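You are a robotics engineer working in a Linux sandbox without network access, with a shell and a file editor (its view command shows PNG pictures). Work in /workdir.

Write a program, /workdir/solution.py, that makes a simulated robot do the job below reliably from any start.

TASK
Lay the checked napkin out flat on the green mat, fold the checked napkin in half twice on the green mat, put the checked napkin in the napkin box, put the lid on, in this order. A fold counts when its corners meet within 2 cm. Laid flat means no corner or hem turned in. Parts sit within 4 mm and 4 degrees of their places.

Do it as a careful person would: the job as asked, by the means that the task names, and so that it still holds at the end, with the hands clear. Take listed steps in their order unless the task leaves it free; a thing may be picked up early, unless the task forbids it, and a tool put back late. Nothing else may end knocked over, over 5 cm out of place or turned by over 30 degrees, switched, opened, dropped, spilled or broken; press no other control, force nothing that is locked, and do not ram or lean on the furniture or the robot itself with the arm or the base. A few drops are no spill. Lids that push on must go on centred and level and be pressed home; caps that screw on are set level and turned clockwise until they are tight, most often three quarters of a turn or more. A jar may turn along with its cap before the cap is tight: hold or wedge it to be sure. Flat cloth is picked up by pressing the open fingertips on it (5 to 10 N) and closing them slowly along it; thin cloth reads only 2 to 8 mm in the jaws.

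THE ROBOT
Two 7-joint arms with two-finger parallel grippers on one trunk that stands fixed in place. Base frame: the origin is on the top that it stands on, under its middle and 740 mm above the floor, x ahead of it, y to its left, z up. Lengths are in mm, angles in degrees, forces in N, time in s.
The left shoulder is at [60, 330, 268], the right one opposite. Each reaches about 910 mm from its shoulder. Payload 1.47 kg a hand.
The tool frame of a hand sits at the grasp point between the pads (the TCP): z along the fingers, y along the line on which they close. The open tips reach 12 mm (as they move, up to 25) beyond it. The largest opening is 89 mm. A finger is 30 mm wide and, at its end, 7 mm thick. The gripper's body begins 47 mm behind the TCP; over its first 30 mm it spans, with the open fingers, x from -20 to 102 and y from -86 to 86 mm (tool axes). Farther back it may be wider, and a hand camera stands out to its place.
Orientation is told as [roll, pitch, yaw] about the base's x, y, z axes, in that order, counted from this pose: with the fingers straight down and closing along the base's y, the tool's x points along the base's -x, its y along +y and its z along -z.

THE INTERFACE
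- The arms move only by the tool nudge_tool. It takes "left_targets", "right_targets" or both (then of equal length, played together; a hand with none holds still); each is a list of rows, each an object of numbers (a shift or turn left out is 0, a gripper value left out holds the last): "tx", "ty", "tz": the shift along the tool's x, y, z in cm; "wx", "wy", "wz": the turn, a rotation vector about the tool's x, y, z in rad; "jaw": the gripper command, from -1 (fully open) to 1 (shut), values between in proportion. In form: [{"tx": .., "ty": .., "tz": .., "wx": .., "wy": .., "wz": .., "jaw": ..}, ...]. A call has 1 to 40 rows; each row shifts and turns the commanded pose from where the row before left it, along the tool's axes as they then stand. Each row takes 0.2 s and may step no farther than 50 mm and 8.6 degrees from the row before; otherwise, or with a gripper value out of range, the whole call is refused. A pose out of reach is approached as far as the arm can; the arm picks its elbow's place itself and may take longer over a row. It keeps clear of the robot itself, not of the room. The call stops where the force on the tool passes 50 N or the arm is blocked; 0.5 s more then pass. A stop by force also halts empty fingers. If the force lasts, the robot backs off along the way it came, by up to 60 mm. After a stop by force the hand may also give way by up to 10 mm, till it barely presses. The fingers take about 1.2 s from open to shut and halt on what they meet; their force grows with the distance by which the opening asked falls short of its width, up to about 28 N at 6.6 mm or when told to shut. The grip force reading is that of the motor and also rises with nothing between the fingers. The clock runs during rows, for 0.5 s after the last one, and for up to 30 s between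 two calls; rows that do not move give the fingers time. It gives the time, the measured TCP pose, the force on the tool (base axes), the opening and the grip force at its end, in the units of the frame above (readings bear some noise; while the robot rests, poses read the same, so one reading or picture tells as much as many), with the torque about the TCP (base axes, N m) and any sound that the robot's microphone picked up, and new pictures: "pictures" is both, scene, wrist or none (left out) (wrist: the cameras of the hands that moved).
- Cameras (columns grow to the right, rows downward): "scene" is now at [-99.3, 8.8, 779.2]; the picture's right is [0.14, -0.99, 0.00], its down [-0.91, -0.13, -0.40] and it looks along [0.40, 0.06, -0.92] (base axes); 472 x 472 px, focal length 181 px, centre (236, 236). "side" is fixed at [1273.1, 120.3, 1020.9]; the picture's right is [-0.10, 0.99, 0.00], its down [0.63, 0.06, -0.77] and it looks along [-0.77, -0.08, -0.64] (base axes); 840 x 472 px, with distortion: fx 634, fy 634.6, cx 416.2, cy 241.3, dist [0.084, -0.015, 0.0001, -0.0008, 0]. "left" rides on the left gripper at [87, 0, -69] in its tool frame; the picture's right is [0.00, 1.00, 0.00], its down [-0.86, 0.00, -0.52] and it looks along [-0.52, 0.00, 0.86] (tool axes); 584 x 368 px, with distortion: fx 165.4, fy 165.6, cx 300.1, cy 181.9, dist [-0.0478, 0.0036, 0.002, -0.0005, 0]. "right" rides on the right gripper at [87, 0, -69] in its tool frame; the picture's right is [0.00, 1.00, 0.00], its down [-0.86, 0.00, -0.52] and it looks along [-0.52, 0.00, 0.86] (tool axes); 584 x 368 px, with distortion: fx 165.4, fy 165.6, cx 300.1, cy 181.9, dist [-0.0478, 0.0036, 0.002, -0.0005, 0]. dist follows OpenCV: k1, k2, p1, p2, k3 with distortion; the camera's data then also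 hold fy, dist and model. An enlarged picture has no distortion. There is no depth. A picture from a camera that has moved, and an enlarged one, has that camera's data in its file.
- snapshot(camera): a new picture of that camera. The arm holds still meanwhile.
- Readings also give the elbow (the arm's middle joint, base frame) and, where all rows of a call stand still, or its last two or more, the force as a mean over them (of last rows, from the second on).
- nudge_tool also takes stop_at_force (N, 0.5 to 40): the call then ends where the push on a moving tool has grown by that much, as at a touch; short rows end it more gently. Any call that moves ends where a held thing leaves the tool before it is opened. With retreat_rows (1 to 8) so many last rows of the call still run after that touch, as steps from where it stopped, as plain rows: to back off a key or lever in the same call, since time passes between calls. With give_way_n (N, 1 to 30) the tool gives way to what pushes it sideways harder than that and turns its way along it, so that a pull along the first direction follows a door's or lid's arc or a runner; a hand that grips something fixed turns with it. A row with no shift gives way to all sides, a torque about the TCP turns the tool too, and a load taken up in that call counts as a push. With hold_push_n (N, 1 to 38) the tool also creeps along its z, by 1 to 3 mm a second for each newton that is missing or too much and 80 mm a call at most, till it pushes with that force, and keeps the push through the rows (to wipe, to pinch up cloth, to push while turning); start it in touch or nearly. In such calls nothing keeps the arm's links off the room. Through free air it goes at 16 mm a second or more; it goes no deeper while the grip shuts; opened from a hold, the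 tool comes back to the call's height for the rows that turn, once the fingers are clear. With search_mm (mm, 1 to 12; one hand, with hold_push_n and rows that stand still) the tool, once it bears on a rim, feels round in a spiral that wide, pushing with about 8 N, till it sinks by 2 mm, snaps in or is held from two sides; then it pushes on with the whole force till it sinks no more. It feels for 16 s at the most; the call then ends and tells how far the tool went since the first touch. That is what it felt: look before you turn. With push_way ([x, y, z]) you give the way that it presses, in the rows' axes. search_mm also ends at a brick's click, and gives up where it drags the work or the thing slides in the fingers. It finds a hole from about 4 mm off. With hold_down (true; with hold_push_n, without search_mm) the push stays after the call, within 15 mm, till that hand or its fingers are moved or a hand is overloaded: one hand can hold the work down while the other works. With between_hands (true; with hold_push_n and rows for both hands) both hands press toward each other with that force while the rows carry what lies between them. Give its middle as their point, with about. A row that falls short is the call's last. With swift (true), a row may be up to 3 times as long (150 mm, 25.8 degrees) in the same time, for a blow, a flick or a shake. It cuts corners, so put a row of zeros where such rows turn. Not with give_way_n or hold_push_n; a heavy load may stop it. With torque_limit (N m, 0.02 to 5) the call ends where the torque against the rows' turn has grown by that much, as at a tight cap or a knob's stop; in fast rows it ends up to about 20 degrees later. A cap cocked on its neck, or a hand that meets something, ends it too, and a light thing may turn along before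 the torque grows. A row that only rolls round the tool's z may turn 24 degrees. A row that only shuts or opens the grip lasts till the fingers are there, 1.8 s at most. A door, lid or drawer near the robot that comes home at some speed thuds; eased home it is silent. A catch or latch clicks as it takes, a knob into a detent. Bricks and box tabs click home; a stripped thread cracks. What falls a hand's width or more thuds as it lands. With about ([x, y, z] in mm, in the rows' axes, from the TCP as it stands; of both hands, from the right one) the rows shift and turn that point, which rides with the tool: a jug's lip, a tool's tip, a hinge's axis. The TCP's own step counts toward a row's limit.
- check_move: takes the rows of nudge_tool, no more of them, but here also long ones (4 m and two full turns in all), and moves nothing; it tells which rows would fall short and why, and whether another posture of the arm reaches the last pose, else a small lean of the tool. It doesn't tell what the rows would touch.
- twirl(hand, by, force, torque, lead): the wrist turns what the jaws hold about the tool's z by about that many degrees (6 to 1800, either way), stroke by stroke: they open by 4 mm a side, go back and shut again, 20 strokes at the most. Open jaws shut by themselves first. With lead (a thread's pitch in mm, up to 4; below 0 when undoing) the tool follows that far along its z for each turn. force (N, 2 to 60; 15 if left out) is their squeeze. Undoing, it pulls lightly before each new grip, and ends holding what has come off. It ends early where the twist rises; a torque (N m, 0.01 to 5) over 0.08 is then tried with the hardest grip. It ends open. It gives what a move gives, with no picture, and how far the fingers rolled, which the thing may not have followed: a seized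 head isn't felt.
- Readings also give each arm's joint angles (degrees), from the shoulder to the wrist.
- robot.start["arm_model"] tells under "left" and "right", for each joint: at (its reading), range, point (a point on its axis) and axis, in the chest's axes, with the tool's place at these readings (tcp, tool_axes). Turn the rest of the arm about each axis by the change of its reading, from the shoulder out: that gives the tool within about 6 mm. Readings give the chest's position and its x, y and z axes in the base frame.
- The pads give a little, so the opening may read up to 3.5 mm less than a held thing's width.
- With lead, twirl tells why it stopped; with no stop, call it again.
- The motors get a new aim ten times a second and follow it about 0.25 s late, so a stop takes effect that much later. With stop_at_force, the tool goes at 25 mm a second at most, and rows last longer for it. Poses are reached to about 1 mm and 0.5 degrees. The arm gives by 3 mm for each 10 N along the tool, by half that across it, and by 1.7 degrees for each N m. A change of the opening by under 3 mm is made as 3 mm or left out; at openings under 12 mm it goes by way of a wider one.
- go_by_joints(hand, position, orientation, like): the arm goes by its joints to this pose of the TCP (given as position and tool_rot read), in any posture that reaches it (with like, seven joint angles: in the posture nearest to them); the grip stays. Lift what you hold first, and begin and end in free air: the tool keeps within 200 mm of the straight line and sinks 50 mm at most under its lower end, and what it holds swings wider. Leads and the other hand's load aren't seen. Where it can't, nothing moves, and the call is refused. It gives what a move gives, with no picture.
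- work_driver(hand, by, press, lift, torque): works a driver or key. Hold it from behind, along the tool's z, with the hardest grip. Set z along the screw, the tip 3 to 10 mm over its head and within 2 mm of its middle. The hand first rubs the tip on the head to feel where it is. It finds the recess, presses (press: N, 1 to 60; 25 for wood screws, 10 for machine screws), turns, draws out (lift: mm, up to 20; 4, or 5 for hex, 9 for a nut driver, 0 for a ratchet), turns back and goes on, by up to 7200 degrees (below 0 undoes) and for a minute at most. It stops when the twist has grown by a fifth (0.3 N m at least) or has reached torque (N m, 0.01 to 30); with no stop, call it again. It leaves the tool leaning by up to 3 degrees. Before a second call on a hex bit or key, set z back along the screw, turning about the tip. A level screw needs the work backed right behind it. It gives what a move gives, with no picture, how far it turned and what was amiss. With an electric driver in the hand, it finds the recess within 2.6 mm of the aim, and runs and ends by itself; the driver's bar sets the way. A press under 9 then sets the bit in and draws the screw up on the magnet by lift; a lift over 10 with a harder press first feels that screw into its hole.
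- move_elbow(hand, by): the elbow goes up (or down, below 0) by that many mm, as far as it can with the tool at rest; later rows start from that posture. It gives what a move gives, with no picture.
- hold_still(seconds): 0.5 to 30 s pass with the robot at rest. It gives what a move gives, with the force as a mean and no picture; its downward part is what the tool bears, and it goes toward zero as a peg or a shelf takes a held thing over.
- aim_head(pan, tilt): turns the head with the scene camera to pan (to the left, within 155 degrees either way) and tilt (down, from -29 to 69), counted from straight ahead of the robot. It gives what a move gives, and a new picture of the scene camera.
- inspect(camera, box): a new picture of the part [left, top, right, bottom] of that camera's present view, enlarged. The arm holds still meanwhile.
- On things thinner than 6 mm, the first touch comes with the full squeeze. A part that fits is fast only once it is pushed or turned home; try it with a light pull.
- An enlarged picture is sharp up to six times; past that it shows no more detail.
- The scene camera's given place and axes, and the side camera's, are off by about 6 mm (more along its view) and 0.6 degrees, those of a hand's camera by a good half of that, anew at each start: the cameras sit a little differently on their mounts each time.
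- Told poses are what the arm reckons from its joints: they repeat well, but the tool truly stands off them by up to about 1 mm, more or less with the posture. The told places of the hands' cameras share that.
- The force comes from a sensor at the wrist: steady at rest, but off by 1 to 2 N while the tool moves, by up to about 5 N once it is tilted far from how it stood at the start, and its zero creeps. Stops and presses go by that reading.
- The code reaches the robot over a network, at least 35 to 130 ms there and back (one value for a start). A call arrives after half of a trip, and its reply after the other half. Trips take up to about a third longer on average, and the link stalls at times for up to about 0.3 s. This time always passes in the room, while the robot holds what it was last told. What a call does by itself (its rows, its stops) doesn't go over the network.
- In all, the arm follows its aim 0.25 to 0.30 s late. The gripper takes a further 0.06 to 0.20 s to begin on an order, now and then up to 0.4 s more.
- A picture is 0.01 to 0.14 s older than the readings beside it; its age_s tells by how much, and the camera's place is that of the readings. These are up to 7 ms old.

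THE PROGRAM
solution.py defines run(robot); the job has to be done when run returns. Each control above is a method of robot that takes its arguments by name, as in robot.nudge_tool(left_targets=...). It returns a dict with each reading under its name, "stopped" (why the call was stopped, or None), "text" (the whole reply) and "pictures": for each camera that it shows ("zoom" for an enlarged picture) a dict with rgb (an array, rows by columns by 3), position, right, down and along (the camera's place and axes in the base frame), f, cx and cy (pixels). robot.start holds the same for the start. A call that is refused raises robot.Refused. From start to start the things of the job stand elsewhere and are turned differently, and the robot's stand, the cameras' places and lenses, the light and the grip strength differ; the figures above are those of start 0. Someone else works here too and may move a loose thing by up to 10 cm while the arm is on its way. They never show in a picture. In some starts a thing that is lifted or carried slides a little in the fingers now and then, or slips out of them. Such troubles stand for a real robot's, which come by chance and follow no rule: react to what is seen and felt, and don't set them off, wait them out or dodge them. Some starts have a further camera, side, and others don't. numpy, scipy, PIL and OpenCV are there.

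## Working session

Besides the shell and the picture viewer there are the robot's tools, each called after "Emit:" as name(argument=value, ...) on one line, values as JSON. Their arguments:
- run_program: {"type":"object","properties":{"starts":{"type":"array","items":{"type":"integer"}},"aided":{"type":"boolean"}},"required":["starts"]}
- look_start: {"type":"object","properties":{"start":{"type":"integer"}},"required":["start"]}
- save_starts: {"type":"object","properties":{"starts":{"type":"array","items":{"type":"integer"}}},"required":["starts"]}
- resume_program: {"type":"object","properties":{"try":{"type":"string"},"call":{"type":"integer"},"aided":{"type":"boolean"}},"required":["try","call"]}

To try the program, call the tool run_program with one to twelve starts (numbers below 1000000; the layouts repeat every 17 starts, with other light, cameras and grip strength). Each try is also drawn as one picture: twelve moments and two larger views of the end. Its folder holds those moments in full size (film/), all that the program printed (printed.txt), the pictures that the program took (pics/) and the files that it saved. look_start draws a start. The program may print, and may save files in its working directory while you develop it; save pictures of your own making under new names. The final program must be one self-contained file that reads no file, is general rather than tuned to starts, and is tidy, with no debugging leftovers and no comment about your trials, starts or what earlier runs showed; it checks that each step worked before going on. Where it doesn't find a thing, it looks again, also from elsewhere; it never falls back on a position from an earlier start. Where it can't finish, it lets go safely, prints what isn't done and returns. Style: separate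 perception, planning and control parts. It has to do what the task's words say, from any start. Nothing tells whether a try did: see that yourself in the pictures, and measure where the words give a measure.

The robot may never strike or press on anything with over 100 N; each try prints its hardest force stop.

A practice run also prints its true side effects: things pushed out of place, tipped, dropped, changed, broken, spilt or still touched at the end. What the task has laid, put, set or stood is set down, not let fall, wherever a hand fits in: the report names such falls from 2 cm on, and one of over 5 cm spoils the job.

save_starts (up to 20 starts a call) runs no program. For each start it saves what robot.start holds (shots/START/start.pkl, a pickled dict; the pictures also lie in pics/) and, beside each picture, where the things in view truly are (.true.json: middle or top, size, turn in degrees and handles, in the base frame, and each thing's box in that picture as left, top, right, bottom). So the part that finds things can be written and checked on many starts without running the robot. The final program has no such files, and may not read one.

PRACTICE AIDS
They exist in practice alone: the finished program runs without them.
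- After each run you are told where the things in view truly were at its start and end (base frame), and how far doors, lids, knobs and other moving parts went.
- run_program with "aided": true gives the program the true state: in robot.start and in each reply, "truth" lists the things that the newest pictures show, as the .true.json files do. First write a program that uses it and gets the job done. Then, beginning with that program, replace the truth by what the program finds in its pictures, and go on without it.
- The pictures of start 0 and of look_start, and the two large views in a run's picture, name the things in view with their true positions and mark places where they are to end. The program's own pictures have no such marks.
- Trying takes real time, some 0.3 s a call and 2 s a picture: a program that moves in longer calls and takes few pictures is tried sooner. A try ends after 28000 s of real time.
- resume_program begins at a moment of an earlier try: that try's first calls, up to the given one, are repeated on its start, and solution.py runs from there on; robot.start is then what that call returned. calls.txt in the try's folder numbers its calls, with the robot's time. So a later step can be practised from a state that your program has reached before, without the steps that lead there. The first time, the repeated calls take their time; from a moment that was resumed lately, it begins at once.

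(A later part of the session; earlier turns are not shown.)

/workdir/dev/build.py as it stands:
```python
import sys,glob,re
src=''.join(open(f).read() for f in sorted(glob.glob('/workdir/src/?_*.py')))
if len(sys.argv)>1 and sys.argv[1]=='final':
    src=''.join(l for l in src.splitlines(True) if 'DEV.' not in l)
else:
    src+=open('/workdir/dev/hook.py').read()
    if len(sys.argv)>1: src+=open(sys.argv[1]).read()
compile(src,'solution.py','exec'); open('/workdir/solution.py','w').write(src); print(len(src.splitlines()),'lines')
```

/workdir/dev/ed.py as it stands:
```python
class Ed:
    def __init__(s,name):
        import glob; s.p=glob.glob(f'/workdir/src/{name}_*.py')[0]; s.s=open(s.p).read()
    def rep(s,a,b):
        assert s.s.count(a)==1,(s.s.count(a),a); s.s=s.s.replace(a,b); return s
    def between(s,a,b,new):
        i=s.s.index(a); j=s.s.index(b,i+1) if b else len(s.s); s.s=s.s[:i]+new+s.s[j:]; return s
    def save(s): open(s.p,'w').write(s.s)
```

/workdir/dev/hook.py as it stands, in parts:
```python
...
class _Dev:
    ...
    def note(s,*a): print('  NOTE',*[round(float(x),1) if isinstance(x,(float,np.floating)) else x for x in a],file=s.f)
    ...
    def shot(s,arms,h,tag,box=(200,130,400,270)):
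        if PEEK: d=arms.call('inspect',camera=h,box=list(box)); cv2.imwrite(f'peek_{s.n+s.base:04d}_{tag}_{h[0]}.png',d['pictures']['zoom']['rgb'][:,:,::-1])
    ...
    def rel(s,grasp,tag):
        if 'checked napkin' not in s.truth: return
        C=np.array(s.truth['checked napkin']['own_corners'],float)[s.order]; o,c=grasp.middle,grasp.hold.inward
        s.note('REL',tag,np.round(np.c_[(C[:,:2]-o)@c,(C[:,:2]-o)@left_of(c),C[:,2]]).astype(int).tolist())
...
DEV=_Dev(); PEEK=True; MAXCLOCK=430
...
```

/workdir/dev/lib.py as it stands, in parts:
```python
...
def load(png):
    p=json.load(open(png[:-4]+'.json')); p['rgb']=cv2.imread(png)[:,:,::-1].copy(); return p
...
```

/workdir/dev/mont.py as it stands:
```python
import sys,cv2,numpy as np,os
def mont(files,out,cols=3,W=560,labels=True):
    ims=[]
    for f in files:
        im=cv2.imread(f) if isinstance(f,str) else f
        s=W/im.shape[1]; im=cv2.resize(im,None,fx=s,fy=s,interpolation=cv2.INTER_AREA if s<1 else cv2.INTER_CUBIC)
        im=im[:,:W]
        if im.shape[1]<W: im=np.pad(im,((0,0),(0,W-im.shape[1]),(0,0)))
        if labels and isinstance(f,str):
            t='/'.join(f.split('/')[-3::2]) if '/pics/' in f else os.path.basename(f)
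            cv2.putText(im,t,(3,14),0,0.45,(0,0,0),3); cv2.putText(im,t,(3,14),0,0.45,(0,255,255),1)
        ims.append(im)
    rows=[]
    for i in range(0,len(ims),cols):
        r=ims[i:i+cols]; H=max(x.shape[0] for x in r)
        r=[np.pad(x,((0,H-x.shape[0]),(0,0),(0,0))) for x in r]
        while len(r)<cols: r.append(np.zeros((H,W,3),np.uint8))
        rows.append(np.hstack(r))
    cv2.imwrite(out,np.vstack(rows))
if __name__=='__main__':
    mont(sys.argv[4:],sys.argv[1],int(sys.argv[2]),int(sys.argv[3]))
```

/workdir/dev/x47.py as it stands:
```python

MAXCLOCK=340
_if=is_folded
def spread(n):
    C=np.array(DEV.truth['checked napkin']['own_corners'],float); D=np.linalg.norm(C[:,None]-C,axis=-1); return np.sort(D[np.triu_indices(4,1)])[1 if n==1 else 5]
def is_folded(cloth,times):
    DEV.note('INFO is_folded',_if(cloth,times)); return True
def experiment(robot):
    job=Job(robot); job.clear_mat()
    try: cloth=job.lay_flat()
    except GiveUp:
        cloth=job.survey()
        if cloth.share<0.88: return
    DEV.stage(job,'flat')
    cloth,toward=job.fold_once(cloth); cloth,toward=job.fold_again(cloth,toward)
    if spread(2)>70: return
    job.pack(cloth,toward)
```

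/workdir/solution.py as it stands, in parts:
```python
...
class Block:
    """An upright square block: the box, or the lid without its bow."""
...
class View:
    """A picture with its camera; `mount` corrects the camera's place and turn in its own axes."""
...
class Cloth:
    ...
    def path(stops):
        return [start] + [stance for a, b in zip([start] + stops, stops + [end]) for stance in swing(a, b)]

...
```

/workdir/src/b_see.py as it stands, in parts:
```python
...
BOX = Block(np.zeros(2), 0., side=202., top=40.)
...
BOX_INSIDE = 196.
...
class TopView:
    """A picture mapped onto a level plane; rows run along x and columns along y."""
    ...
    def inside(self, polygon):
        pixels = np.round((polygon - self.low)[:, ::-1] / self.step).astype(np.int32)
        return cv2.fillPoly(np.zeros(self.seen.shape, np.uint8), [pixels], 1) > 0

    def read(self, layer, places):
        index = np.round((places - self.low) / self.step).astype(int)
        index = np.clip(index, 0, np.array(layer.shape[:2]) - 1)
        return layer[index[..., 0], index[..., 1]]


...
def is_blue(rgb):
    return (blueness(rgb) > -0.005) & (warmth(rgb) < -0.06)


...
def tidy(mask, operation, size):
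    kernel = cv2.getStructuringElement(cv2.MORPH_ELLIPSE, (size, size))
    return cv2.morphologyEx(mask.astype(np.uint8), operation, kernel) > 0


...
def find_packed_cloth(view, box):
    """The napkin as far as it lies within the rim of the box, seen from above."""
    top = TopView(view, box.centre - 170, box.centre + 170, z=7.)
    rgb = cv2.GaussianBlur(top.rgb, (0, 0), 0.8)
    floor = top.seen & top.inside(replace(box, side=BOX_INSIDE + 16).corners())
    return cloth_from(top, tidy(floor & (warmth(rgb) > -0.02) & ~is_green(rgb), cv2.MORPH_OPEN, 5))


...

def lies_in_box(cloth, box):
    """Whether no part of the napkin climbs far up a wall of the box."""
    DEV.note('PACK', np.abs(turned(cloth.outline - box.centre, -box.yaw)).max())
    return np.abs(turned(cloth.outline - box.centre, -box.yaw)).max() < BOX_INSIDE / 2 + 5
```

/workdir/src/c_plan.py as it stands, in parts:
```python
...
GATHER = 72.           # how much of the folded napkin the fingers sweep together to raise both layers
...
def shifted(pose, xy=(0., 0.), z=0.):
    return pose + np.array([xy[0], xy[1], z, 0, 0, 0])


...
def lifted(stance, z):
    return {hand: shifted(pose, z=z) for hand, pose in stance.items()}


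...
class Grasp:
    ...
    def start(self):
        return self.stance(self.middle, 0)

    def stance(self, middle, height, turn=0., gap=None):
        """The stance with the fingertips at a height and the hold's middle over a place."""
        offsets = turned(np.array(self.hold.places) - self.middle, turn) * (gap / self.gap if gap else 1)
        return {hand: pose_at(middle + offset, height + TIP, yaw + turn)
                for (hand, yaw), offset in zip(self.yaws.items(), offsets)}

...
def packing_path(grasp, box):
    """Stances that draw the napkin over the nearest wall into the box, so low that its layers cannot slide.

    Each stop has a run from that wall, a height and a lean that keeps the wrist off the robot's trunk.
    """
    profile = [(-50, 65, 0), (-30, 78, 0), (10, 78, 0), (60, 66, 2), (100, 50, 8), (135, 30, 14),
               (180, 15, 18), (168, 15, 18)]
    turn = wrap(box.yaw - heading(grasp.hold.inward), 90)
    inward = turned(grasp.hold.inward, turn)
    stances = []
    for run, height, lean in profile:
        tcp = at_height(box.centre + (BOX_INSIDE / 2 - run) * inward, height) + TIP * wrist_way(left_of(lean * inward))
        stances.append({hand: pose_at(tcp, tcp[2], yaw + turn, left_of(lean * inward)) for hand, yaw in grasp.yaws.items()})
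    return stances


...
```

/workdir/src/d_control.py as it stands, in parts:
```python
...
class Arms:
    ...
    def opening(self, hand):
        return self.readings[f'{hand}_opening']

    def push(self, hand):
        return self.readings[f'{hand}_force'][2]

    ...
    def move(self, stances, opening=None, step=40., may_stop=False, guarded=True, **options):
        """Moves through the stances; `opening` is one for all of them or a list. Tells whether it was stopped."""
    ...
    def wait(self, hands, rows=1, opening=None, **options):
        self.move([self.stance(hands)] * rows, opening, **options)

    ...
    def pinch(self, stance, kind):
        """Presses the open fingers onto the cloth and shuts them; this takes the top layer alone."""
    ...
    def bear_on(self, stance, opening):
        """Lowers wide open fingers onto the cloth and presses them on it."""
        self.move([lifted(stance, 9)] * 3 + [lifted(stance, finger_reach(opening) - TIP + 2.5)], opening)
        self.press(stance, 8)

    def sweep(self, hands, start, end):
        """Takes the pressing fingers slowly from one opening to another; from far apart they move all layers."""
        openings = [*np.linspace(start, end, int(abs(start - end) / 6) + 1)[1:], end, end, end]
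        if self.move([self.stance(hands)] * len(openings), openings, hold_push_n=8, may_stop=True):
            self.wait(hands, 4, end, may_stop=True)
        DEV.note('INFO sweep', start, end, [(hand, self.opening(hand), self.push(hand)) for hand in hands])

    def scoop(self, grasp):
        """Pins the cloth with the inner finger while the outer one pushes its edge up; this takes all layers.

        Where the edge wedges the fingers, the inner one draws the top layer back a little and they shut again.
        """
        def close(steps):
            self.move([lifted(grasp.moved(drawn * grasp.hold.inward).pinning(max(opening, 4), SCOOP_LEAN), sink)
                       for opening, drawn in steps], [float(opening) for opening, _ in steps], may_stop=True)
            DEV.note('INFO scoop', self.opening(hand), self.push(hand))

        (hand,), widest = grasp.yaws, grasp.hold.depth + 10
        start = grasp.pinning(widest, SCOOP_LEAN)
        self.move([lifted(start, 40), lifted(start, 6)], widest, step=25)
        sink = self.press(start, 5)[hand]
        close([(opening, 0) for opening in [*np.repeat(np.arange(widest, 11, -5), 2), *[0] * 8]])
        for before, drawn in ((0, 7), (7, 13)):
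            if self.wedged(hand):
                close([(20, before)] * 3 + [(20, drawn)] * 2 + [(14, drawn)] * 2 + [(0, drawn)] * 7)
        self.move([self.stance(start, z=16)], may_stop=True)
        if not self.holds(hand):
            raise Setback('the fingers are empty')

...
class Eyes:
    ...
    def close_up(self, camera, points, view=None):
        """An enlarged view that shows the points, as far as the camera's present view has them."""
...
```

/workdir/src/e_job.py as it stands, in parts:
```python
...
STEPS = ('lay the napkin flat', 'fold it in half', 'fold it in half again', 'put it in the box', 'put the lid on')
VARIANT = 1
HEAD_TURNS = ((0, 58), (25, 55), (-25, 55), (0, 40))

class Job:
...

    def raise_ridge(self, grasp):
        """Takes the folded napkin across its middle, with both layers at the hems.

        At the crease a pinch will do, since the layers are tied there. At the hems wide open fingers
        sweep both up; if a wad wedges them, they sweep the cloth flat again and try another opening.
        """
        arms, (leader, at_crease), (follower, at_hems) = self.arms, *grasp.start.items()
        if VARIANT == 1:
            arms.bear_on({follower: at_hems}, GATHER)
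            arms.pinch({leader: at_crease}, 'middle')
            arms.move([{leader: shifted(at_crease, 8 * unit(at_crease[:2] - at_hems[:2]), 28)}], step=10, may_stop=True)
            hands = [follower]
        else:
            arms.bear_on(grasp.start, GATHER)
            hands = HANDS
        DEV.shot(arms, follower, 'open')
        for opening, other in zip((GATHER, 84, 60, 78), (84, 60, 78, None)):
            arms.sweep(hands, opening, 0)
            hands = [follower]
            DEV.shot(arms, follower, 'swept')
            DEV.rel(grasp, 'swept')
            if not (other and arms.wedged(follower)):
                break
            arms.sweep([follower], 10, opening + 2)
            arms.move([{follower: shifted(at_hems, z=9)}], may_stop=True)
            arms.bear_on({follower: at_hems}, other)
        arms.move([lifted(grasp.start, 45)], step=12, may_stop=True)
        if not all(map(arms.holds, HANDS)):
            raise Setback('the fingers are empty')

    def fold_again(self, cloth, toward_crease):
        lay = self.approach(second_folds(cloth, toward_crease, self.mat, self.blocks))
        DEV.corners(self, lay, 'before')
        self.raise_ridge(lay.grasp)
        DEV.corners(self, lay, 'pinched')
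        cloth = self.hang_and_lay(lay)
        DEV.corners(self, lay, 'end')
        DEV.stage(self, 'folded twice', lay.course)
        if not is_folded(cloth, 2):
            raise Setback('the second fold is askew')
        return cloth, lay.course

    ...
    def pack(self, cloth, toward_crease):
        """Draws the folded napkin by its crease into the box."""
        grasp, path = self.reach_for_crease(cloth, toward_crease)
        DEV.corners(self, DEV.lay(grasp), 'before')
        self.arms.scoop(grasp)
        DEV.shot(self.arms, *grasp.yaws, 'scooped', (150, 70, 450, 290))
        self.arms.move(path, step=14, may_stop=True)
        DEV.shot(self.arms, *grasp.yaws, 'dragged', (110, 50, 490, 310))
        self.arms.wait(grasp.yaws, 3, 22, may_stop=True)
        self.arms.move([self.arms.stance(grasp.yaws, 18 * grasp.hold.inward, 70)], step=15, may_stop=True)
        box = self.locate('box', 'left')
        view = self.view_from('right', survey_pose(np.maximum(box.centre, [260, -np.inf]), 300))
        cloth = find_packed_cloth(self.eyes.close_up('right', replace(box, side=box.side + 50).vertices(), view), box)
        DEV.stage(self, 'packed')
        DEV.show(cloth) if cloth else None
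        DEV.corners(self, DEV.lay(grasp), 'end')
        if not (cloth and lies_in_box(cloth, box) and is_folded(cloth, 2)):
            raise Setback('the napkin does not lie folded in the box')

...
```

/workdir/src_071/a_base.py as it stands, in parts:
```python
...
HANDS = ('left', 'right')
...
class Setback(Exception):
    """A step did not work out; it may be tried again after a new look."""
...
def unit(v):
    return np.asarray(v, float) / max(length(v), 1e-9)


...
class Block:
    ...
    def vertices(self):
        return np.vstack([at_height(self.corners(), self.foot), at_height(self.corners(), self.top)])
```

```bash
cd /workdir; sed -n 1,99p src/b_see.py; ls runs/078_start8 runs/078_start8/pics | head -80; tail -12 runs/078_start8/log.txt | cut -c1-260
```

```text
# ======================================================================================
# Perception
# ======================================================================================

NAPKIN = 308.
STRIPE = 19.4          # the napkin's middle lines run between two of its stripes
BOX = Block(np.zeros(2), 0., side=202., top=40.)
LID = Block(np.zeros(2), 0., side=212., top=24.)
BOX_INSIDE = 196.


class View:
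    """A picture with its camera; `mount` corrects the camera's place and turn in its own axes."""

    def __init__(self, picture, mount=np.zeros(6)):
        axes = np.array([picture[name] for name in ('right', 'down', 'along')], float)
        self.picture = picture
        self.origin = np.asarray(picture['position'], float) + mount[:3] @ axes
        self.axes = Rotation.from_rotvec(mount[3:], degrees=True).as_matrix() @ axes

    def project(self, points):
        lens = self.picture
        x, y, z = np.moveaxis((np.asarray(points, float) - self.origin) @ self.axes.T, -1, 0)
        z = np.where(z > 0.35 * np.hypot(x, y), z, np.nan)
        x, y = x / z, y / z
        k1, k2, p1, p2, k3 = lens.get('dist', np.zeros(5))
        r = x * x + y * y
        gain = 1 + k1 * r + k2 * r ** 2 + k3 * r ** 3
        u = x * gain + 2 * p1 * x * y + p2 * (r + 2 * x * x)
        v = y * gain + p1 * (r + 2 * y * y) + 2 * p2 * x * y
        return np.stack([lens['f'] * u + lens['cx'], lens.get('fy', lens['f']) * v + lens['cy']], -1)

    def colours(self, pixels):
        """The colours at a grid of pixels; black outside the picture."""
        pixels = np.nan_to_num(pixels, nan=-9).astype(np.float32) - 0.5
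        return cv2.remap(self.picture['rgb'].astype(np.float32), pixels[..., 0], pixels[..., 1],
                         cv2.INTER_LINEAR)


class TopView:
    """A picture mapped onto a level plane; rows run along x and columns along y."""

    def __init__(self, view, low, high, z=0., step=1.):
        self.low, self.step = np.asarray(low, float), step
        self.xy = np.stack(np.meshgrid(np.arange(low[0], high[0], step), np.arange(low[1], high[1], step),
                                       indexing='ij'), -1)
        self.rgb = view.colours(view.project(at_height(self.xy, z)))
        self.seen = self.rgb.sum(-1) > 0

    def places(self, contour):
        return self.low + contour.reshape(-1, 2)[:, ::-1] * self.step

    def inside(self, polygon):
        pixels = np.round((polygon - self.low)[:, ::-1] / self.step).astype(np.int32)
        return cv2.fillPoly(np.zeros(self.seen.shape, np.uint8), [pixels], 1) > 0

    def read(self, layer, places):
        index = np.round((places - self.low) / self.step).astype(int)
        index = np.clip(index, 0, np.array(layer.shape[:2]) - 1)
        return layer[index[..., 0], index[..., 1]]


def greenness(rgb):
    return (rgb[..., 1] - rgb[..., 0]) / (rgb.sum(-1) + 20)


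def blueness(rgb):
    return (rgb[..., 2] - np.maximum(rgb[..., 0], rgb[..., 1])) / (rgb.sum(-1) + 20)


def warmth(rgb):
    return (rgb[..., 0] - rgb[..., 2]) / (rgb.sum(-1) + 20)


def is_blue(rgb):
    return (blueness(rgb) > -0.005) & (warmth(rgb) < -0.06)


def is_green(rgb):
    return (greenness(rgb) > 0.05) & (blueness(rgb) < -0.015)


def tidy(mask, operation, size):
    kernel = cv2.getStructuringElement(cv2.MORPH_ELLIPSE, (size, size))
    return cv2.morphologyEx(mask.astype(np.uint8), operation, kernel) > 0


def largest_contour(mask):
    contours = cv2.findContours(mask.astype(np.uint8), cv2.RETR_EXTERNAL, cv2.CHAIN_APPROX_NONE)[0]
    return max(contours, key=cv2.contourArea, default=None)


# ----- mat, box and lid ---------------------------------------------------------------

TABLE_LOW, TABLE_HIGH = (-30, -780), (840, 780)


runs/078_start8:
calls.txt
film
film.png
log.txt
peek_0172_open_l.png
peek_0174_swept_l.png
peek_0180_swept_l.png
peek_0186_swept_l.png
peek_0192_swept_l.png
peek_0194_pinched_r.png
peek_0195_pinched_l.png
peek_0198_hang_l.png
peek_0200_landed_l.png
peek_0230_scooped_l.png
peek_0232_dragged_l.png
pics
printed.txt
solution.py
state_0204.pkl
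state_0240.pkl
top_01.png
top_02.png
top_03.png
top_04.png

runs/078_start8/pics:
193_zoom.json
193_zoom.png
195_right.json
195_right.png
196_zoom.json
196_zoom.png
207_zoom.json
207_zoom.png
210_zoom.json
210_zoom.png
216_zoom.json
216_zoom.png
223_zoom.json
223_zoom.png
230_zoom.json
230_zoom.png
232_zoom.json
232_zoom.png
233_zoom.json
233_zoom.png
236_zoom.json
236_zoom.png
238_zoom.json
238_zoom.png
241_right.json
241_right.png
242_zoom.json
242_zoom.png
245_left.json
245_left.png
246_zoom.json
246_zoom.png
256_left.json
256_left.png
257_zoom.json
257_zoom.png
260_right.json
260_right.png
261_zoom.json
261_zoom.png
263_left.json
263_left.png
270_zoom.json
270_zoom.png
272_zoom.json
272_zoom.png
277_left.json
277_left.png
278_zoom.json
278_zoom.png
280_right.json
280_right.png
281_zoom.json
  NOTE PACK 106.3
  NOTE EXCEPTION Traceback (most recent call last):
  File "solution.py", line 2051, in run
    try: (experiment if 'experiment' in globals() else _run)(DEV.wrap(robot))
         ~~~~~~~~~~~~~~~~~~~~~~~~~~~~~~~~~~~~~~~~~~~~~~~~~~~^^^^^^^^^^^^^^^^^
  File "solution.py", line 2060, in experiment
    job.pack(cloth,toward)
    ~~~~~~~~^^^^^^^^^^^^^^
  File "solution.py", line 1874, in pack
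    raise Setback('the napkin does not lie folded in the box')
<run_path>.Setback: the napkin does not lie folded in the box
```

```bash
cd /workdir; cp -r src src_078; cd dev; cat > /tmp/e1.py <<'EOF'
from ed import Ed
e=Ed('e')
e.rep("VARIANT = 1\n","")
e.between("    def raise_ridge(self, grasp):","    def fold_again(",'''    def raise_ridge(self, grasp):
        """Takes the folded napkin across its middle, with both layers at the hems.

        At the crease a pinch will do, since the layers are tied there. Once that end is lifted a little,
        both layers arch up between the wide open fingers at the hems, which then sweep them together.
        """
        arms, (leader, at_crease), (follower, at_hems) = self.arms, *grasp.start.items()
        arms.bear_on({follower: at_hems}, GATHER)
        arms.pinch({leader: at_crease}, 'middle')
        arms.move([{leader: shifted(at_crease, 4 * unit(at_crease[:2] - at_hems[:2]), 28)}], step=10, may_stop=True)
        DEV.shot(arms, follower, 'open')
        arms.sweep([follower], GATHER)
        DEV.shot(arms, follower, 'swept')
        DEV.rel(grasp, 'swept')
        arms.move([lifted(grasp.start, 45)], step=12, may_stop=True)
        if not all(map(arms.holds, HANDS)):
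            raise Setback('the fingers are empty')

''')
e.rep('''        cloth = find_packed_cloth(self.eyes.close_up('right', replace(box, side=box.side + 50).vertices(), view), box)
''','''        view = self.eyes.close_up('right', replace(box, side=box.side + 50).vertices(), view)
        cloth = find_packed_cloth(view, box)
''')
e.rep("if not (cloth and lies_in_box(cloth, box) and is_folded(cloth, 2)):","if not (cloth and rim_is_clear(view, box) and is_folded(cloth, 2)):")
e.save()
d=Ed('d')
d.between("    def sweep(self","    def scoop(",'''    def sweep(self, hands, opening):
        """Shuts the pressing fingers slowly; from far apart they move all layers."""
        openings = [*np.arange(opening - 6, 0, -6), 0, 0, 0, 0]
        if self.move([self.stance(hands)] * len(openings), openings, hold_push_n=8, may_stop=True):
            self.wait(hands, 4, 0, may_stop=True)
        DEV.note('INFO sweep', [(hand, self.opening(hand), self.push(hand)) for hand in hands])

''')
d.save()
b=Ed('b')
b.rep("floor = top.seen & top.inside(replace(box, side=BOX_INSIDE + 16).corners())","floor = top.seen & top.inside(replace(box, side=BOX_INSIDE - 2).corners())")
b.between("def lies_in_box(",None,'''def rim_is_clear(view, box):
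    """Whether the rim of the box shows all round, so that no cloth hangs over it."""
    top = TopView(view, box.centre - 170, box.centre + 170, z=BOX.top)
    corners = replace(box, side=BOX.side - 3).corners()
    rim = np.linspace(corners, np.roll(corners, -1, 0), 50)
    DEV.note('RIM', top.read(tidy(is_blue(top.rgb), cv2.MORPH_DILATE, 9) | ~top.seen, rim).mean(0) * 100)
    return top.read(tidy(is_blue(top.rgb), cv2.MORPH_DILATE, 9) | ~top.seen, rim).mean(0).min() > 0.7
''')
b.save()
c=Ed('c')
c.rep("(180, 15, 18), (168, 15, 18)]","(172, 15, 18), (160, 15, 18)]")
c.save()
EOF
PYTHONPATH=. python3 /tmp/e1.py; cd ..; python3 dev/build.py dev/x47.py; ls runs/078_start8/pics | tail -4; ls dev; grep -n "locate box" runs/078_start8/log.txt | tail -1
```

```text
2060 lines
280_right.json
280_right.png
281_zoom.json
281_zoom.png
after.py
base.py
build.py
cam.py
ctl0.py
e1.py
e2.py
e27.py
e28.py
e57.py
e57b.py
e57c.py
e71.py
e71b.py
ed.py
hook.py
kinks.py
last.sh
lg.sh
lib.py
many.sh
mont.py
pinches.py
rel.sh
show.sh
sum.sh
t1.py
t2.py
t27.py
t28.py
t3.py
t33.py
t38.py
t4.py
t5.py
t6.py
t_f2.py
t_pack.py
t_pack2.py
t_tub.py
variants.txt
x23.py
x25.py
x28.py
x29.py
x30.py
x32.py
x34.py
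x34_.py
x37.py
x39.py
x40.py
x41.py
x42.py
x43.py
x44.py
x45.py
x46.py
x47.py
x48.py
x49.py
x50.py
x51.py
x52.py
x53.py
x54.py
xlib.py
xmid.py
128:  NOTE locate box True Block(centre=array([190.1, -98.8]), yaw=np.float64(5.709031749095448), side=np.float64(201.05913867901444), top=40.0, foot=0.0)
```

```bash
cd /workdir; cat dev/lib.py | head -40; cat > /tmp/t2.py <<'EOF'
import sys,json,os; os.chdir('/tmp'); sys.path.insert(0,'/workdir')
from solution import *
import solution as S
from PIL import Image
class P:
    def note(s,*a): print(*a)
S.DEV=P()
def pic(p):
    d=json.load(open(p+'.json')); d['rgb']=np.array(Image.open(p+'.png').convert('RGB')); return d
import pickle
st=pickle.load(open('/workdir/runs/078_start8/state_0240.pkl','rb'))
box=Block(**st[1]['blocks']['box']); v=View(pic('/workdir/runs/078_start8/pics/281_zoom'),st[2]['right'])
c=find_packed_cloth(v,box); print(rim_is_clear(v,box), is_folded(c,2))
im=np.clip(c.top.rgb,0,255).astype(np.uint8).copy()
for p in c.outline: im[tuple(np.round(p-c.top.low).astype(int))]=(255,255,0)
Image.fromarray(np.hstack([cv2.resize(im,(680,680)),cv2.resize(v.picture['rgb'],(680,680))])).save('/workdir/v/m.png')
EOF
python3 /tmp/t2.py
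```

```text
import sys,os,glob,json,pickle
import numpy as np,cv2
sys.path.insert(0,'/workdir/dev')
from mont import mont
np.set_printoptions(precision=1,suppress=True,linewidth=200)
def load_src(parts='ab'):
    src=''.join(open(f).read() for f in sorted(glob.glob('/workdir/src/[%s]_*.py'%parts)))
    import types; m=types.ModuleType('S'); sys.modules['S']=m
    class D:
        def __getattr__(s,k): return lambda *a,**k:None
    m.DEV=D(); exec(compile(src,'src','exec'),m.__dict__); return m
def load(png):
    p=json.load(open(png[:-4]+'.json')); p['rgb']=cv2.imread(png)[:,:,::-1].copy(); return p
def draw(cloth,marks=(),crop=None):
    t=cloth.top; im=np.ascontiguousarray(np.clip(t.rgb,0,255).astype(np.uint8)[::-1,::-1,::-1]); H,W=im.shape[:2]
    px=lambda p:(int(round(W-1-(p[1]-t.low[1])/t.step)),int(round(H-1-(p[0]-t.low[0])/t.step)))
    for p in cloth.outline[::2]: cv2.circle(im,px(p),0,(255,0,255),-1)
    for c in cloth.corners:
        col=(0,0,255) if c.quality>0.4 else (255,0,0)
        cv2.circle(im,px(c.place),4,col,1); cv2.putText(im,'%d'%(c.quality*100),px(c.place-c.inward*22+[-6,14]),0,0.6,col,2)
    for p in marks: cv2.drawMarker(im,px(p),(0,0,0),cv2.MARKER_CROSS,14,2)
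    return im

def survey_of(S,run,call):
    """cloth, mat, state of the survey that ended at that call"""
    clock,st,mounts,aim=pickle.load(open(f'/workdir/runs/{run}/state_{call:04d}.pkl','rb'))
    mat=S.Mat(**st['mat']); n=pic_of(run,call)
    return S.find_cloth(S.View(load(n),mounts['right']),mat),mat,st,mounts,aim
def pic_of(run,call):
    L=[l for l in open(f'/workdir/runs/{run}/log.txt') if l.startswith('[') and l.split()[3].startswith('inspe')]
    k=[int(l.split()[0][1:]) for l in L].index(call)
    return sorted(glob.glob(f'/workdir/runs/{run}/pics/*_zoom.png'))[k]
RIM [100. 100. 100. 100.]
FOLD 2 [155.7 151.1 183.4 155.6] 17.604609286022427 [ 0.5  4.2  3.7 23.2]
INFO is_folded False
True True
```

View /workdir/v/m.png

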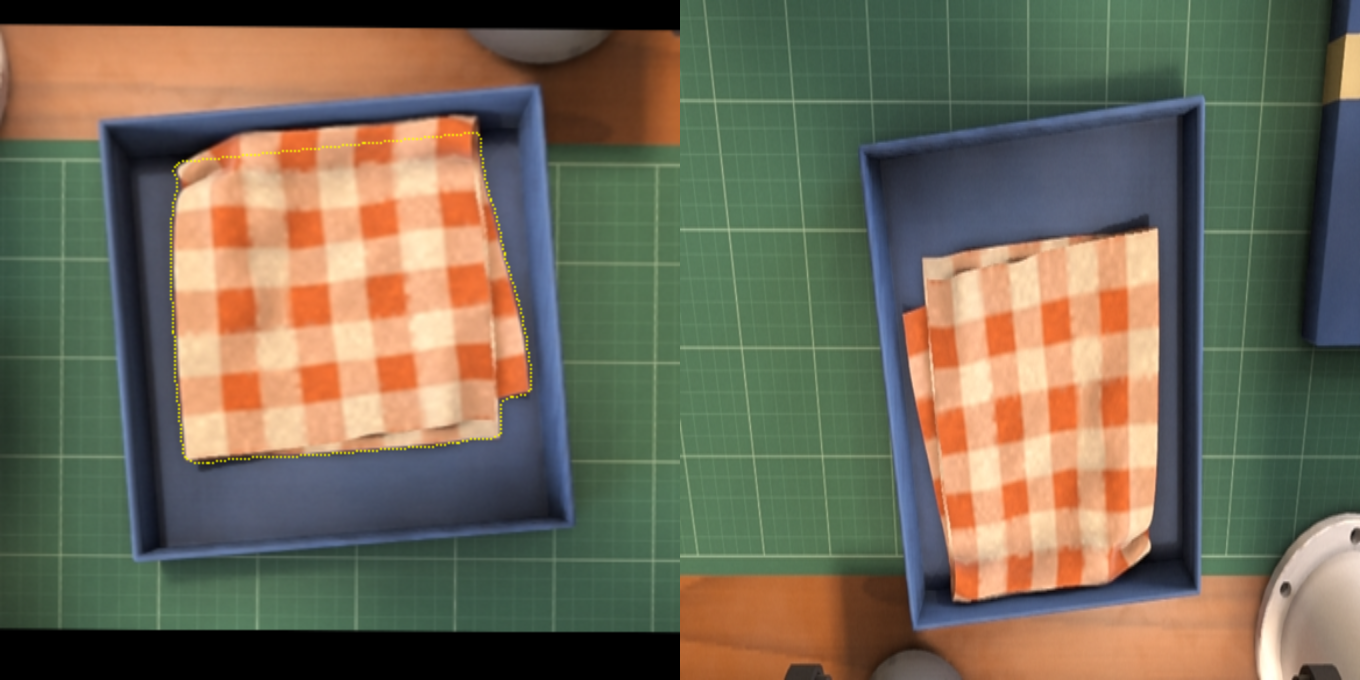

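```bash
cd /workdir; sed -i 's/(172, 15, 18), (160, 15, 18)\]/(166, 15, 18), (155, 15, 18)]/; s/(135, 30, 14),/(130, 31, 14),/' src/c_plan.py; grep -n "166, 15" -B1 src/c_plan.py; python3 dev/build.py dev/x47.py; python3 -m pyflakes solution.py 2>/dev/null | head
```

```text
661-    profile = [(-50, 65, 0), (-30, 78, 0), (10, 78, 0), (60, 66, 2), (100, 50, 8), (130, 31, 14),
662:               (166, 15, 18), (155, 15, 18)]
2060 lines
```

Emit:
run_program(starts=[0,1,2,3,4,5,6,7,10,12,14,15], aided=true)

```text
start 0: the program ran to its end; ended at 534 s after 287 calls; force stops 0; side effects: none; picture: runs/079_start0/film.png
truly, at the start (base frame, mm): checked napkin middle [336.0, -126.0, 21.0], its own corners [[425.0, -151.0, 1.0], [345.0, -53.0, 2.0], [364.0, -71.0, 24.0], [273.0, -226.0, 24.0]], 20% lying open; green mat top [265.0, -100.0, 0.0], turned 90.0 degrees; napkin box top [253.0, 158.0, 4.0], turned -163.0 degrees; napkin box middle [253.0, 158.0, 20.0], turned -163.0 degrees; bow lid middle [307.0, -322.0, 22.0], turned -24.0 degrees
truly, at the end (base frame, mm): checked napkin middle [171.0, -80.0, 9.0], its own corners [[254.0, -7.0, 5.0], [249.0, -22.0, 14.0], [260.0, -26.0, 16.0], [242.0, -21.0, 26.0]], 26% lying open; green mat top [265.0, -100.0, 0.0], turned 90.0 degrees; napkin box top [175.0, -81.0, 4.0], turned 175.0 degrees; napkin box middle [175.0, -81.0, 20.0], turned 175.0 degrees; bow lid middle [318.0, -385.0, 22.0], turned 0.0 degrees

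start 1: the program ran to its end; ended at 537 s after 306 calls; force stops 0; side effects: none; picture: runs/079_start1/film.png
truly, at the start (base frame, mm): checked napkin middle [405.0, -17.0, 20.0], its own corners [[493.0, -36.0, 1.0], [412.0, 34.0, 1.0], [434.0, 27.0, 42.0], [357.0, -143.0, 26.0]], 23% lying open; green mat top [365.0, 0.0, 0.0], turned 90.0 degrees; napkin box top [404.0, 256.0, 4.0], turned -71.0 degrees; napkin box middle [404.0, 256.0, 20.0], turned -71.0 degrees; bow lid middle [346.0, -241.0, 22.0], turned 1.0 degrees
truly, at the end (base frame, mm): checked napkin middle [182.0, -74.0, 7.0], its own corners [[269.0, -14.0, 6.0], [230.0, -42.0, 6.0], [266.0, -13.0, 12.0], [266.0, -14.0, 13.0]], 26% lying open; green mat top [365.0, 0.0, 0.0], turned 90.0 degrees; napkin box top [196.0, -75.0, 4.0], turned -96.0 degrees; napkin box middle [196.0, -75.0, 20.0], turned -96.0 degrees; bow lid middle [479.0, -386.0, 22.0], turned 0.0 degrees

start 2: the program ran to its end; ended at 363 s after 196 calls; force stops 0; side effects: none; picture: runs/079_start2/film.png
truly, at the start (base frame, mm): checked napkin middle [410.0, 13.0, 20.0], its own corners [[490.0, -5.0, 9.0], [449.0, 87.0, 1.0], [453.0, 63.0, 6.0], [338.0, -107.0, 23.0]], 23% lying open; green mat top [365.0, 50.0, 0.0], turned 90.0 degrees; napkin box top [456.0, 231.0, 4.0], turned 88.0 degrees; napkin box middle [456.0, 231.0, 20.0], turned 88.0 degrees; bow lid middle [358.0, -209.0, 22.0], turned 138.0 degrees
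truly, at the end (base frame, mm): checked napkin middle [479.0, -66.0, 10.0], its own corners [[385.0, -49.0, 5.0], [460.0, -85.0, 27.0], [529.0, -29.0, 17.0], [617.0, -80.0, 9.0]], 27% lying open; green mat top [365.0, 50.0, 0.0], turned 90.0 degrees; napkin box top [456.0, 385.0, 4.0], turned 90.0 degrees; napkin box middle [456.0, 385.0, 20.0], turned 90.0 degrees; bow lid middle [486.0, -385.0, 22.0], turned 175.0 degrees

start 3: the program ran to its end; ended at 366 s after 200 calls; force stops 0; side effects: none; picture: runs/079_start3/film.png
truly, at the start (base frame, mm): checked napkin middle [316.0, 19.0, 19.0], its own corners [[391.0, -25.0, 1.0], [338.0, 65.0, 1.0], [356.0, 58.0, 36.0], [243.0, -88.0, 6.0]], 22% lying open; green mat top [315.0, 0.0, 0.0], turned 90.0 degrees; napkin box top [345.0, 248.0, 4.0], turned -158.0 degrees; napkin box middle [345.0, 248.0, 20.0], turned -158.0 degrees; bow lid middle [368.0, -260.0, 22.0], turned -38.0 degrees
truly, at the end (base frame, mm): checked napkin middle [367.0, -21.0, 3.0], its own corners [[455.0, 133.0, 16.0], [447.0, -138.0, 15.0], [239.0, -179.0, 1.0], [255.0, 110.0, 1.0]], 77% lying open; green mat top [315.0, 0.0, 0.0], turned 90.0 degrees; napkin box top [350.0, 385.0, 4.0], turned -180.0 degrees; napkin box middle [350.0, 385.0, 20.0], turned -180.0 degrees; bow lid middle [430.0, -385.0, 22.0], turned 0.0 degrees

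start 4: the program ran to its end; ended at 423 s after 237 calls; force stops 0; side effects: none; picture: runs/079_start4/film.png
truly, at the start (base frame, mm): checked napkin middle [270.0, 39.0, 20.0], its own corners [[358.0, 31.0, 5.0], [271.0, 86.0, 1.0], [282.0, 94.0, 1.0], [211.0, -85.0, 1.0]], 21% lying open; green mat top [265.0, 50.0, 0.0], turned 90.0 degrees; napkin box top [288.0, 306.0, 4.0], turned -10.0 degrees; napkin box middle [288.0, 306.0, 20.0], turned -10.0 degrees; bow lid middle [280.0, -213.0, 22.0], turned -101.0 degrees
truly, at the end (base frame, mm): checked napkin middle [315.0, -13.0, 3.0], its own corners [[473.0, 53.0, 3.0], [476.0, 52.0, 3.0], [163.0, 66.0, 1.0], [163.0, 67.0, 11.0]], 50% lying open; green mat top [265.0, 50.0, 0.0], turned 90.0 degrees; napkin box top [322.0, 385.0, 4.0], turned 0.0 degrees; napkin box middle [322.0, 385.0, 20.0], turned 0.0 degrees; bow lid middle [376.0, -384.0, 22.0], turned -90.0 degrees
' in globals() else _run)(DEV.wrap(robot))
         ~~~~~~~~~~~~~~~~~~~~~~~~~~~~~~~~~~~~~~~~~~~~~~~~~~~^^^^^^^^^^^^^^^^^
  File "solution.py", line 2058, in experiment
    cloth,toward=job.fold_once(cloth); cloth,toward=job.fold_again(cloth,toward)
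                                                    ~~~~~~~~~~~~~~^^^^^^^^^^^^^^
  File "solution.py", line 1814, in fold_again
    lay = self.approach(second_folds(cloth, toward_crease, self.mat, self.blocks))
  File "solution.py", line 1729, in approach
    raise Setback('the napkin is out of reach')
<run_path>.Setback: the napkin is out of reach

start 5: the program ran to its end; ended at 477 s after 279 calls; force stops 0; side effects: none; picture: runs/079_start5/film.png
truly, at the start (base frame, mm): checked napkin middle [448.0, -49.0, 23.0], its own corners [[507.0, -119.0, 2.0], [511.0, 0.0, 1.0], [505.0, -35.0, 13.0], [332.0, -116.0, 1.0]], 21% lying open; green mat top [365.0, -50.0, 0.0], turned 90.0 degrees; napkin box top [398.0, 225.0, 4.0], turned 141.0 degrees; napkin box middle [398.0, 225.0, 20.0], turned 141.0 degrees; bow lid middle [436.0, -314.0, 22.0], turned -29.0 degrees
truly, at the end (base frame, mm): checked napkin middle [183.0, -68.0, 7.0], its own corners [[264.0, 1.0, 7.0], [265.0, -6.0, 9.0], [263.0, 0.0, 5.0], [262.0, -3.0, 7.0]], 26% lying open; green mat top [365.0, -50.0, 0.0], turned 90.0 degrees; napkin box top [194.0, -73.0, 4.0], turned 173.0 degrees; napkin box middle [194.0, -73.0, 20.0], turned 173.0 degrees; bow lid middle [440.0, -385.0, 22.0], turned 0.0 degrees

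start 6: the program ran to its end; ended at 355 s after 188 calls; force stops 0; side effects: none; picture: runs/079_start6/film.png
truly, at the start (base frame, mm): checked napkin middle [474.0, -90.0, 19.0], its own corners [[555.0, -121.0, 1.0], [481.0, -41.0, 1.0], [477.0, -62.0, 49.0], [447.0, -227.0, 1.0]], 23% lying open; green mat top [415.0, -150.0, 0.0], turned 90.0 degrees; napkin box top [416.0, 122.0, 4.0], turned -102.0 degrees; napkin box middle [416.0, 122.0, 20.0], turned -102.0 degrees; bow lid middle [394.0, -446.0, 22.0], turned 91.0 degrees
truly, at the end (base frame, mm): checked napkin middle [398.0, -88.0, 4.0], its own corners [[464.0, -3.0, 1.0], [465.0, 0.0, 8.0], [469.0, -17.0, 1.0], [478.0, -40.0, 16.0]], 27% lying open; green mat top [415.0, -150.0, 0.0], turned 90.0 degrees; napkin box top [407.0, 342.0, 4.0], turned -90.0 degrees; napkin box middle [407.0, 342.0, 20.0], turned -90.0 degrees; bow lid middle [394.0, -446.0, 22.0], turned 91.0 degrees
File "solution.py", line 2060, in experiment
    job.pack(cloth,toward)
    ~~~~~~~~^^^^^^^^^^^^^^
  File "solution.py", line 1849, in pack
    grasp, path = self.reach_for_crease(cloth, toward_crease)
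                  ~~~~~~~~~~~~~~~~~~~~~^^^^^^^^^^^^^^^^^^^^^^
  File "solution.py", line 1831, in reach_for_crease
    self.carry('box', 'left', places, cloth, [outer_square(cloth)])
    ~~~~~~~~~~^^^^^^^^^^^^^^^^^^^^^^^^^^^^^^^^^^^^^^^^^^^^^^^^^^^^^
  File "solution.py", line 1656, in carry
    raise Setback(f'there is no place for the {name}')
<run_path>.Setback: there is no place for the box

start 7: the program ran to its end; ended at 400 s after 228 calls; force stops 0; side effects: none; picture: runs/079_start7/film.png
truly, at the start (base frame, mm): checked napkin middle [375.0, -5.0, 21.0], its own corners [[469.0, -28.0, 4.0], [386.0, 41.0, 1.0], [404.0, 44.0, 28.0], [352.0, -124.0, 5.0]], 22% lying open; green mat top [415.0, 0.0, 0.0], turned 90.0 degrees; napkin box top [516.0, 263.0, 4.0], turned -10.0 degrees; napkin box middle [516.0, 263.0, 20.0], turned -10.0 degrees; bow lid middle [467.0, -303.0, 22.0], turned 89.0 degrees
truly, at the end (base frame, mm): checked napkin middle [186.0, -72.0, 7.0], its own corners [[268.0, -3.0, 10.0], [268.0, -4.0, 11.0], [270.0, -8.0, 11.0], [270.0, -15.0, 11.0]], 26% lying open; green mat top [415.0, 0.0, 0.0], turned 90.0 degrees; napkin box top [192.0, -73.0, 4.0], turned -6.0 degrees; napkin box middle [192.0, -73.0, 20.0], turned -6.0 degrees; bow lid middle [531.0, -385.0, 22.0], turned 91.0 degrees

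start 10: the program ran to its end; ended at 528 s after 287 calls; force stops 0; side effects: none; picture: runs/079_start10/film.png
truly, at the start (base frame, mm): checked napkin middle [415.0, -133.0, 20.0], its own corners [[498.0, -146.0, 2.0], [456.0, -63.0, 1.0], [414.0, -92.0, 47.0], [358.0, -230.0, 25.0]], 25% lying open; green mat top [415.0, -100.0, 0.0], turned 90.0 degrees; napkin box top [378.0, 108.0, 4.0], turned 133.0 degrees; napkin box middle [378.0, 108.0, 20.0], turned 133.0 degrees; bow lid middle [363.0, -360.0, 22.0], turned 57.0 degrees
truly, at the end (base frame, mm): checked napkin middle [185.0, -66.0, 8.0], its own corners [[273.0, -13.0, 9.0], [246.0, -3.0, 15.0], [257.0, 15.0, 6.0], [256.0, -18.0, 19.0]], 27% lying open; green mat top [415.0, -100.0, 0.0], turned 90.0 degrees; napkin box top [193.0, -75.0, 4.0], turned 84.0 degrees; napkin box middle [193.0, -75.0, 20.0], turned 84.0 degrees; bow lid middle [369.0, -385.0, 22.0], turned 91.0 degrees

start 12: the program ran to its end; ended at 525 s after 288 calls; force stops 0; side effects: none; picture: runs/079_start12/film.png
truly, at the start (base frame, mm): checked napkin middle [239.0, -25.0, 19.0], its own corners [[325.0, -36.0, 7.0], [257.0, 25.0, 1.0], [266.0, 30.0, 20.0], [156.0, -124.0, 1.0]], 21% lying open; green mat top [265.0, -50.0, 0.0], turned 90.0 degrees; napkin box top [312.0, 223.0, 4.0], turned 57.0 degrees; napkin box middle [312.0, 223.0, 20.0], turned 57.0 degrees; bow lid middle [390.0, -433.0, 22.0], turned -173.0 degrees
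truly, at the end (base frame, mm): checked napkin middle [178.0, -77.0, 8.0], its own corners [[257.0, -12.0, 17.0], [280.0, -39.0, 11.0], [267.0, -16.0, 5.0], [251.0, -14.0, 13.0]], 27% lying open; green mat top [265.0, -50.0, 0.0], turned 90.0 degrees; napkin box top [180.0, -70.0, 4.0], turned 84.0 degrees; napkin box middle [180.0, -70.0, 20.0], turned 84.0 degrees; bow lid middle [399.0, -433.0, 22.0], turned -180.0 degrees

start 14: the program ran to its end; ended at 446 s after 253 calls; force stops 0; side effects: none; picture: runs/079_start14/film.png
truly, at the start (base frame, mm): checked napkin middle [410.0, -187.0, 19.0], its own corners [[499.0, -215.0, 1.0], [413.0, -126.0, 1.0], [421.0, -163.0, 52.0], [374.0, -323.0, 3.0]], 25% lying open; green mat top [415.0, -150.0, 0.0], turned 90.0 degrees; napkin box top [431.0, 63.0, 4.0], turned -30.0 degrees; napkin box middle [431.0, 63.0, 20.0], turned -30.0 degrees; bow lid middle [411.0, -434.0, 22.0], turned 27.0 degrees
truly, at the end (base frame, mm): checked napkin middle [193.0, -85.0, 9.0], its own corners [[278.0, -27.0, 16.0], [282.0, -29.0, 5.0], [290.0, -37.0, 15.0], [279.0, -34.0, 15.0]], 25% lying open; green mat top [415.0, -150.0, 0.0], turned 90.0 degrees; napkin box top [198.0, -75.0, 4.0], turned -6.0 degrees; napkin box middle [198.0, -75.0, 20.0], turned -6.0 degrees; bow lid middle [409.0, -433.0, 22.0], turned 0.0 degrees

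start 15: the program ran to its end; ended at 463 s after 251 calls; force stops 0; side effects: none; picture: runs/079_start15/film.png
truly, at the start (base frame, mm): checked napkin middle [538.0, -164.0, 21.0], its own corners [[619.0, -196.0, 7.0], [552.0, -105.0, 1.0], [579.0, -123.0, 8.0], [471.0, -268.0, 2.0]], 21% lying open; green mat top [465.0, -200.0, 0.0], turned 90.0 degrees; napkin box top [453.0, 89.0, 4.0], turned 167.0 degrees; napkin box middle [453.0, 89.0, 20.0], turned 167.0 degrees; bow lid middle [510.0, -434.0, 22.0], turned 98.0 degrees
truly, at the end (base frame, mm): checked napkin middle [191.0, -76.0, 7.0], its own corners [[278.0, -10.0, 9.0], [246.0, -32.0, 6.0], [271.0, -4.0, 5.0], [259.0, -9.0, 22.0]], 26% lying open; green mat top [465.0, -200.0, 0.0], turned 90.0 degrees; napkin box top [192.0, -76.0, 4.0], turned 175.0 degrees; napkin box middle [192.0, -76.0, 20.0], turned 175.0 degrees; bow lid middle [506.0, -482.0, 22.0], turned 90.0 degrees
```

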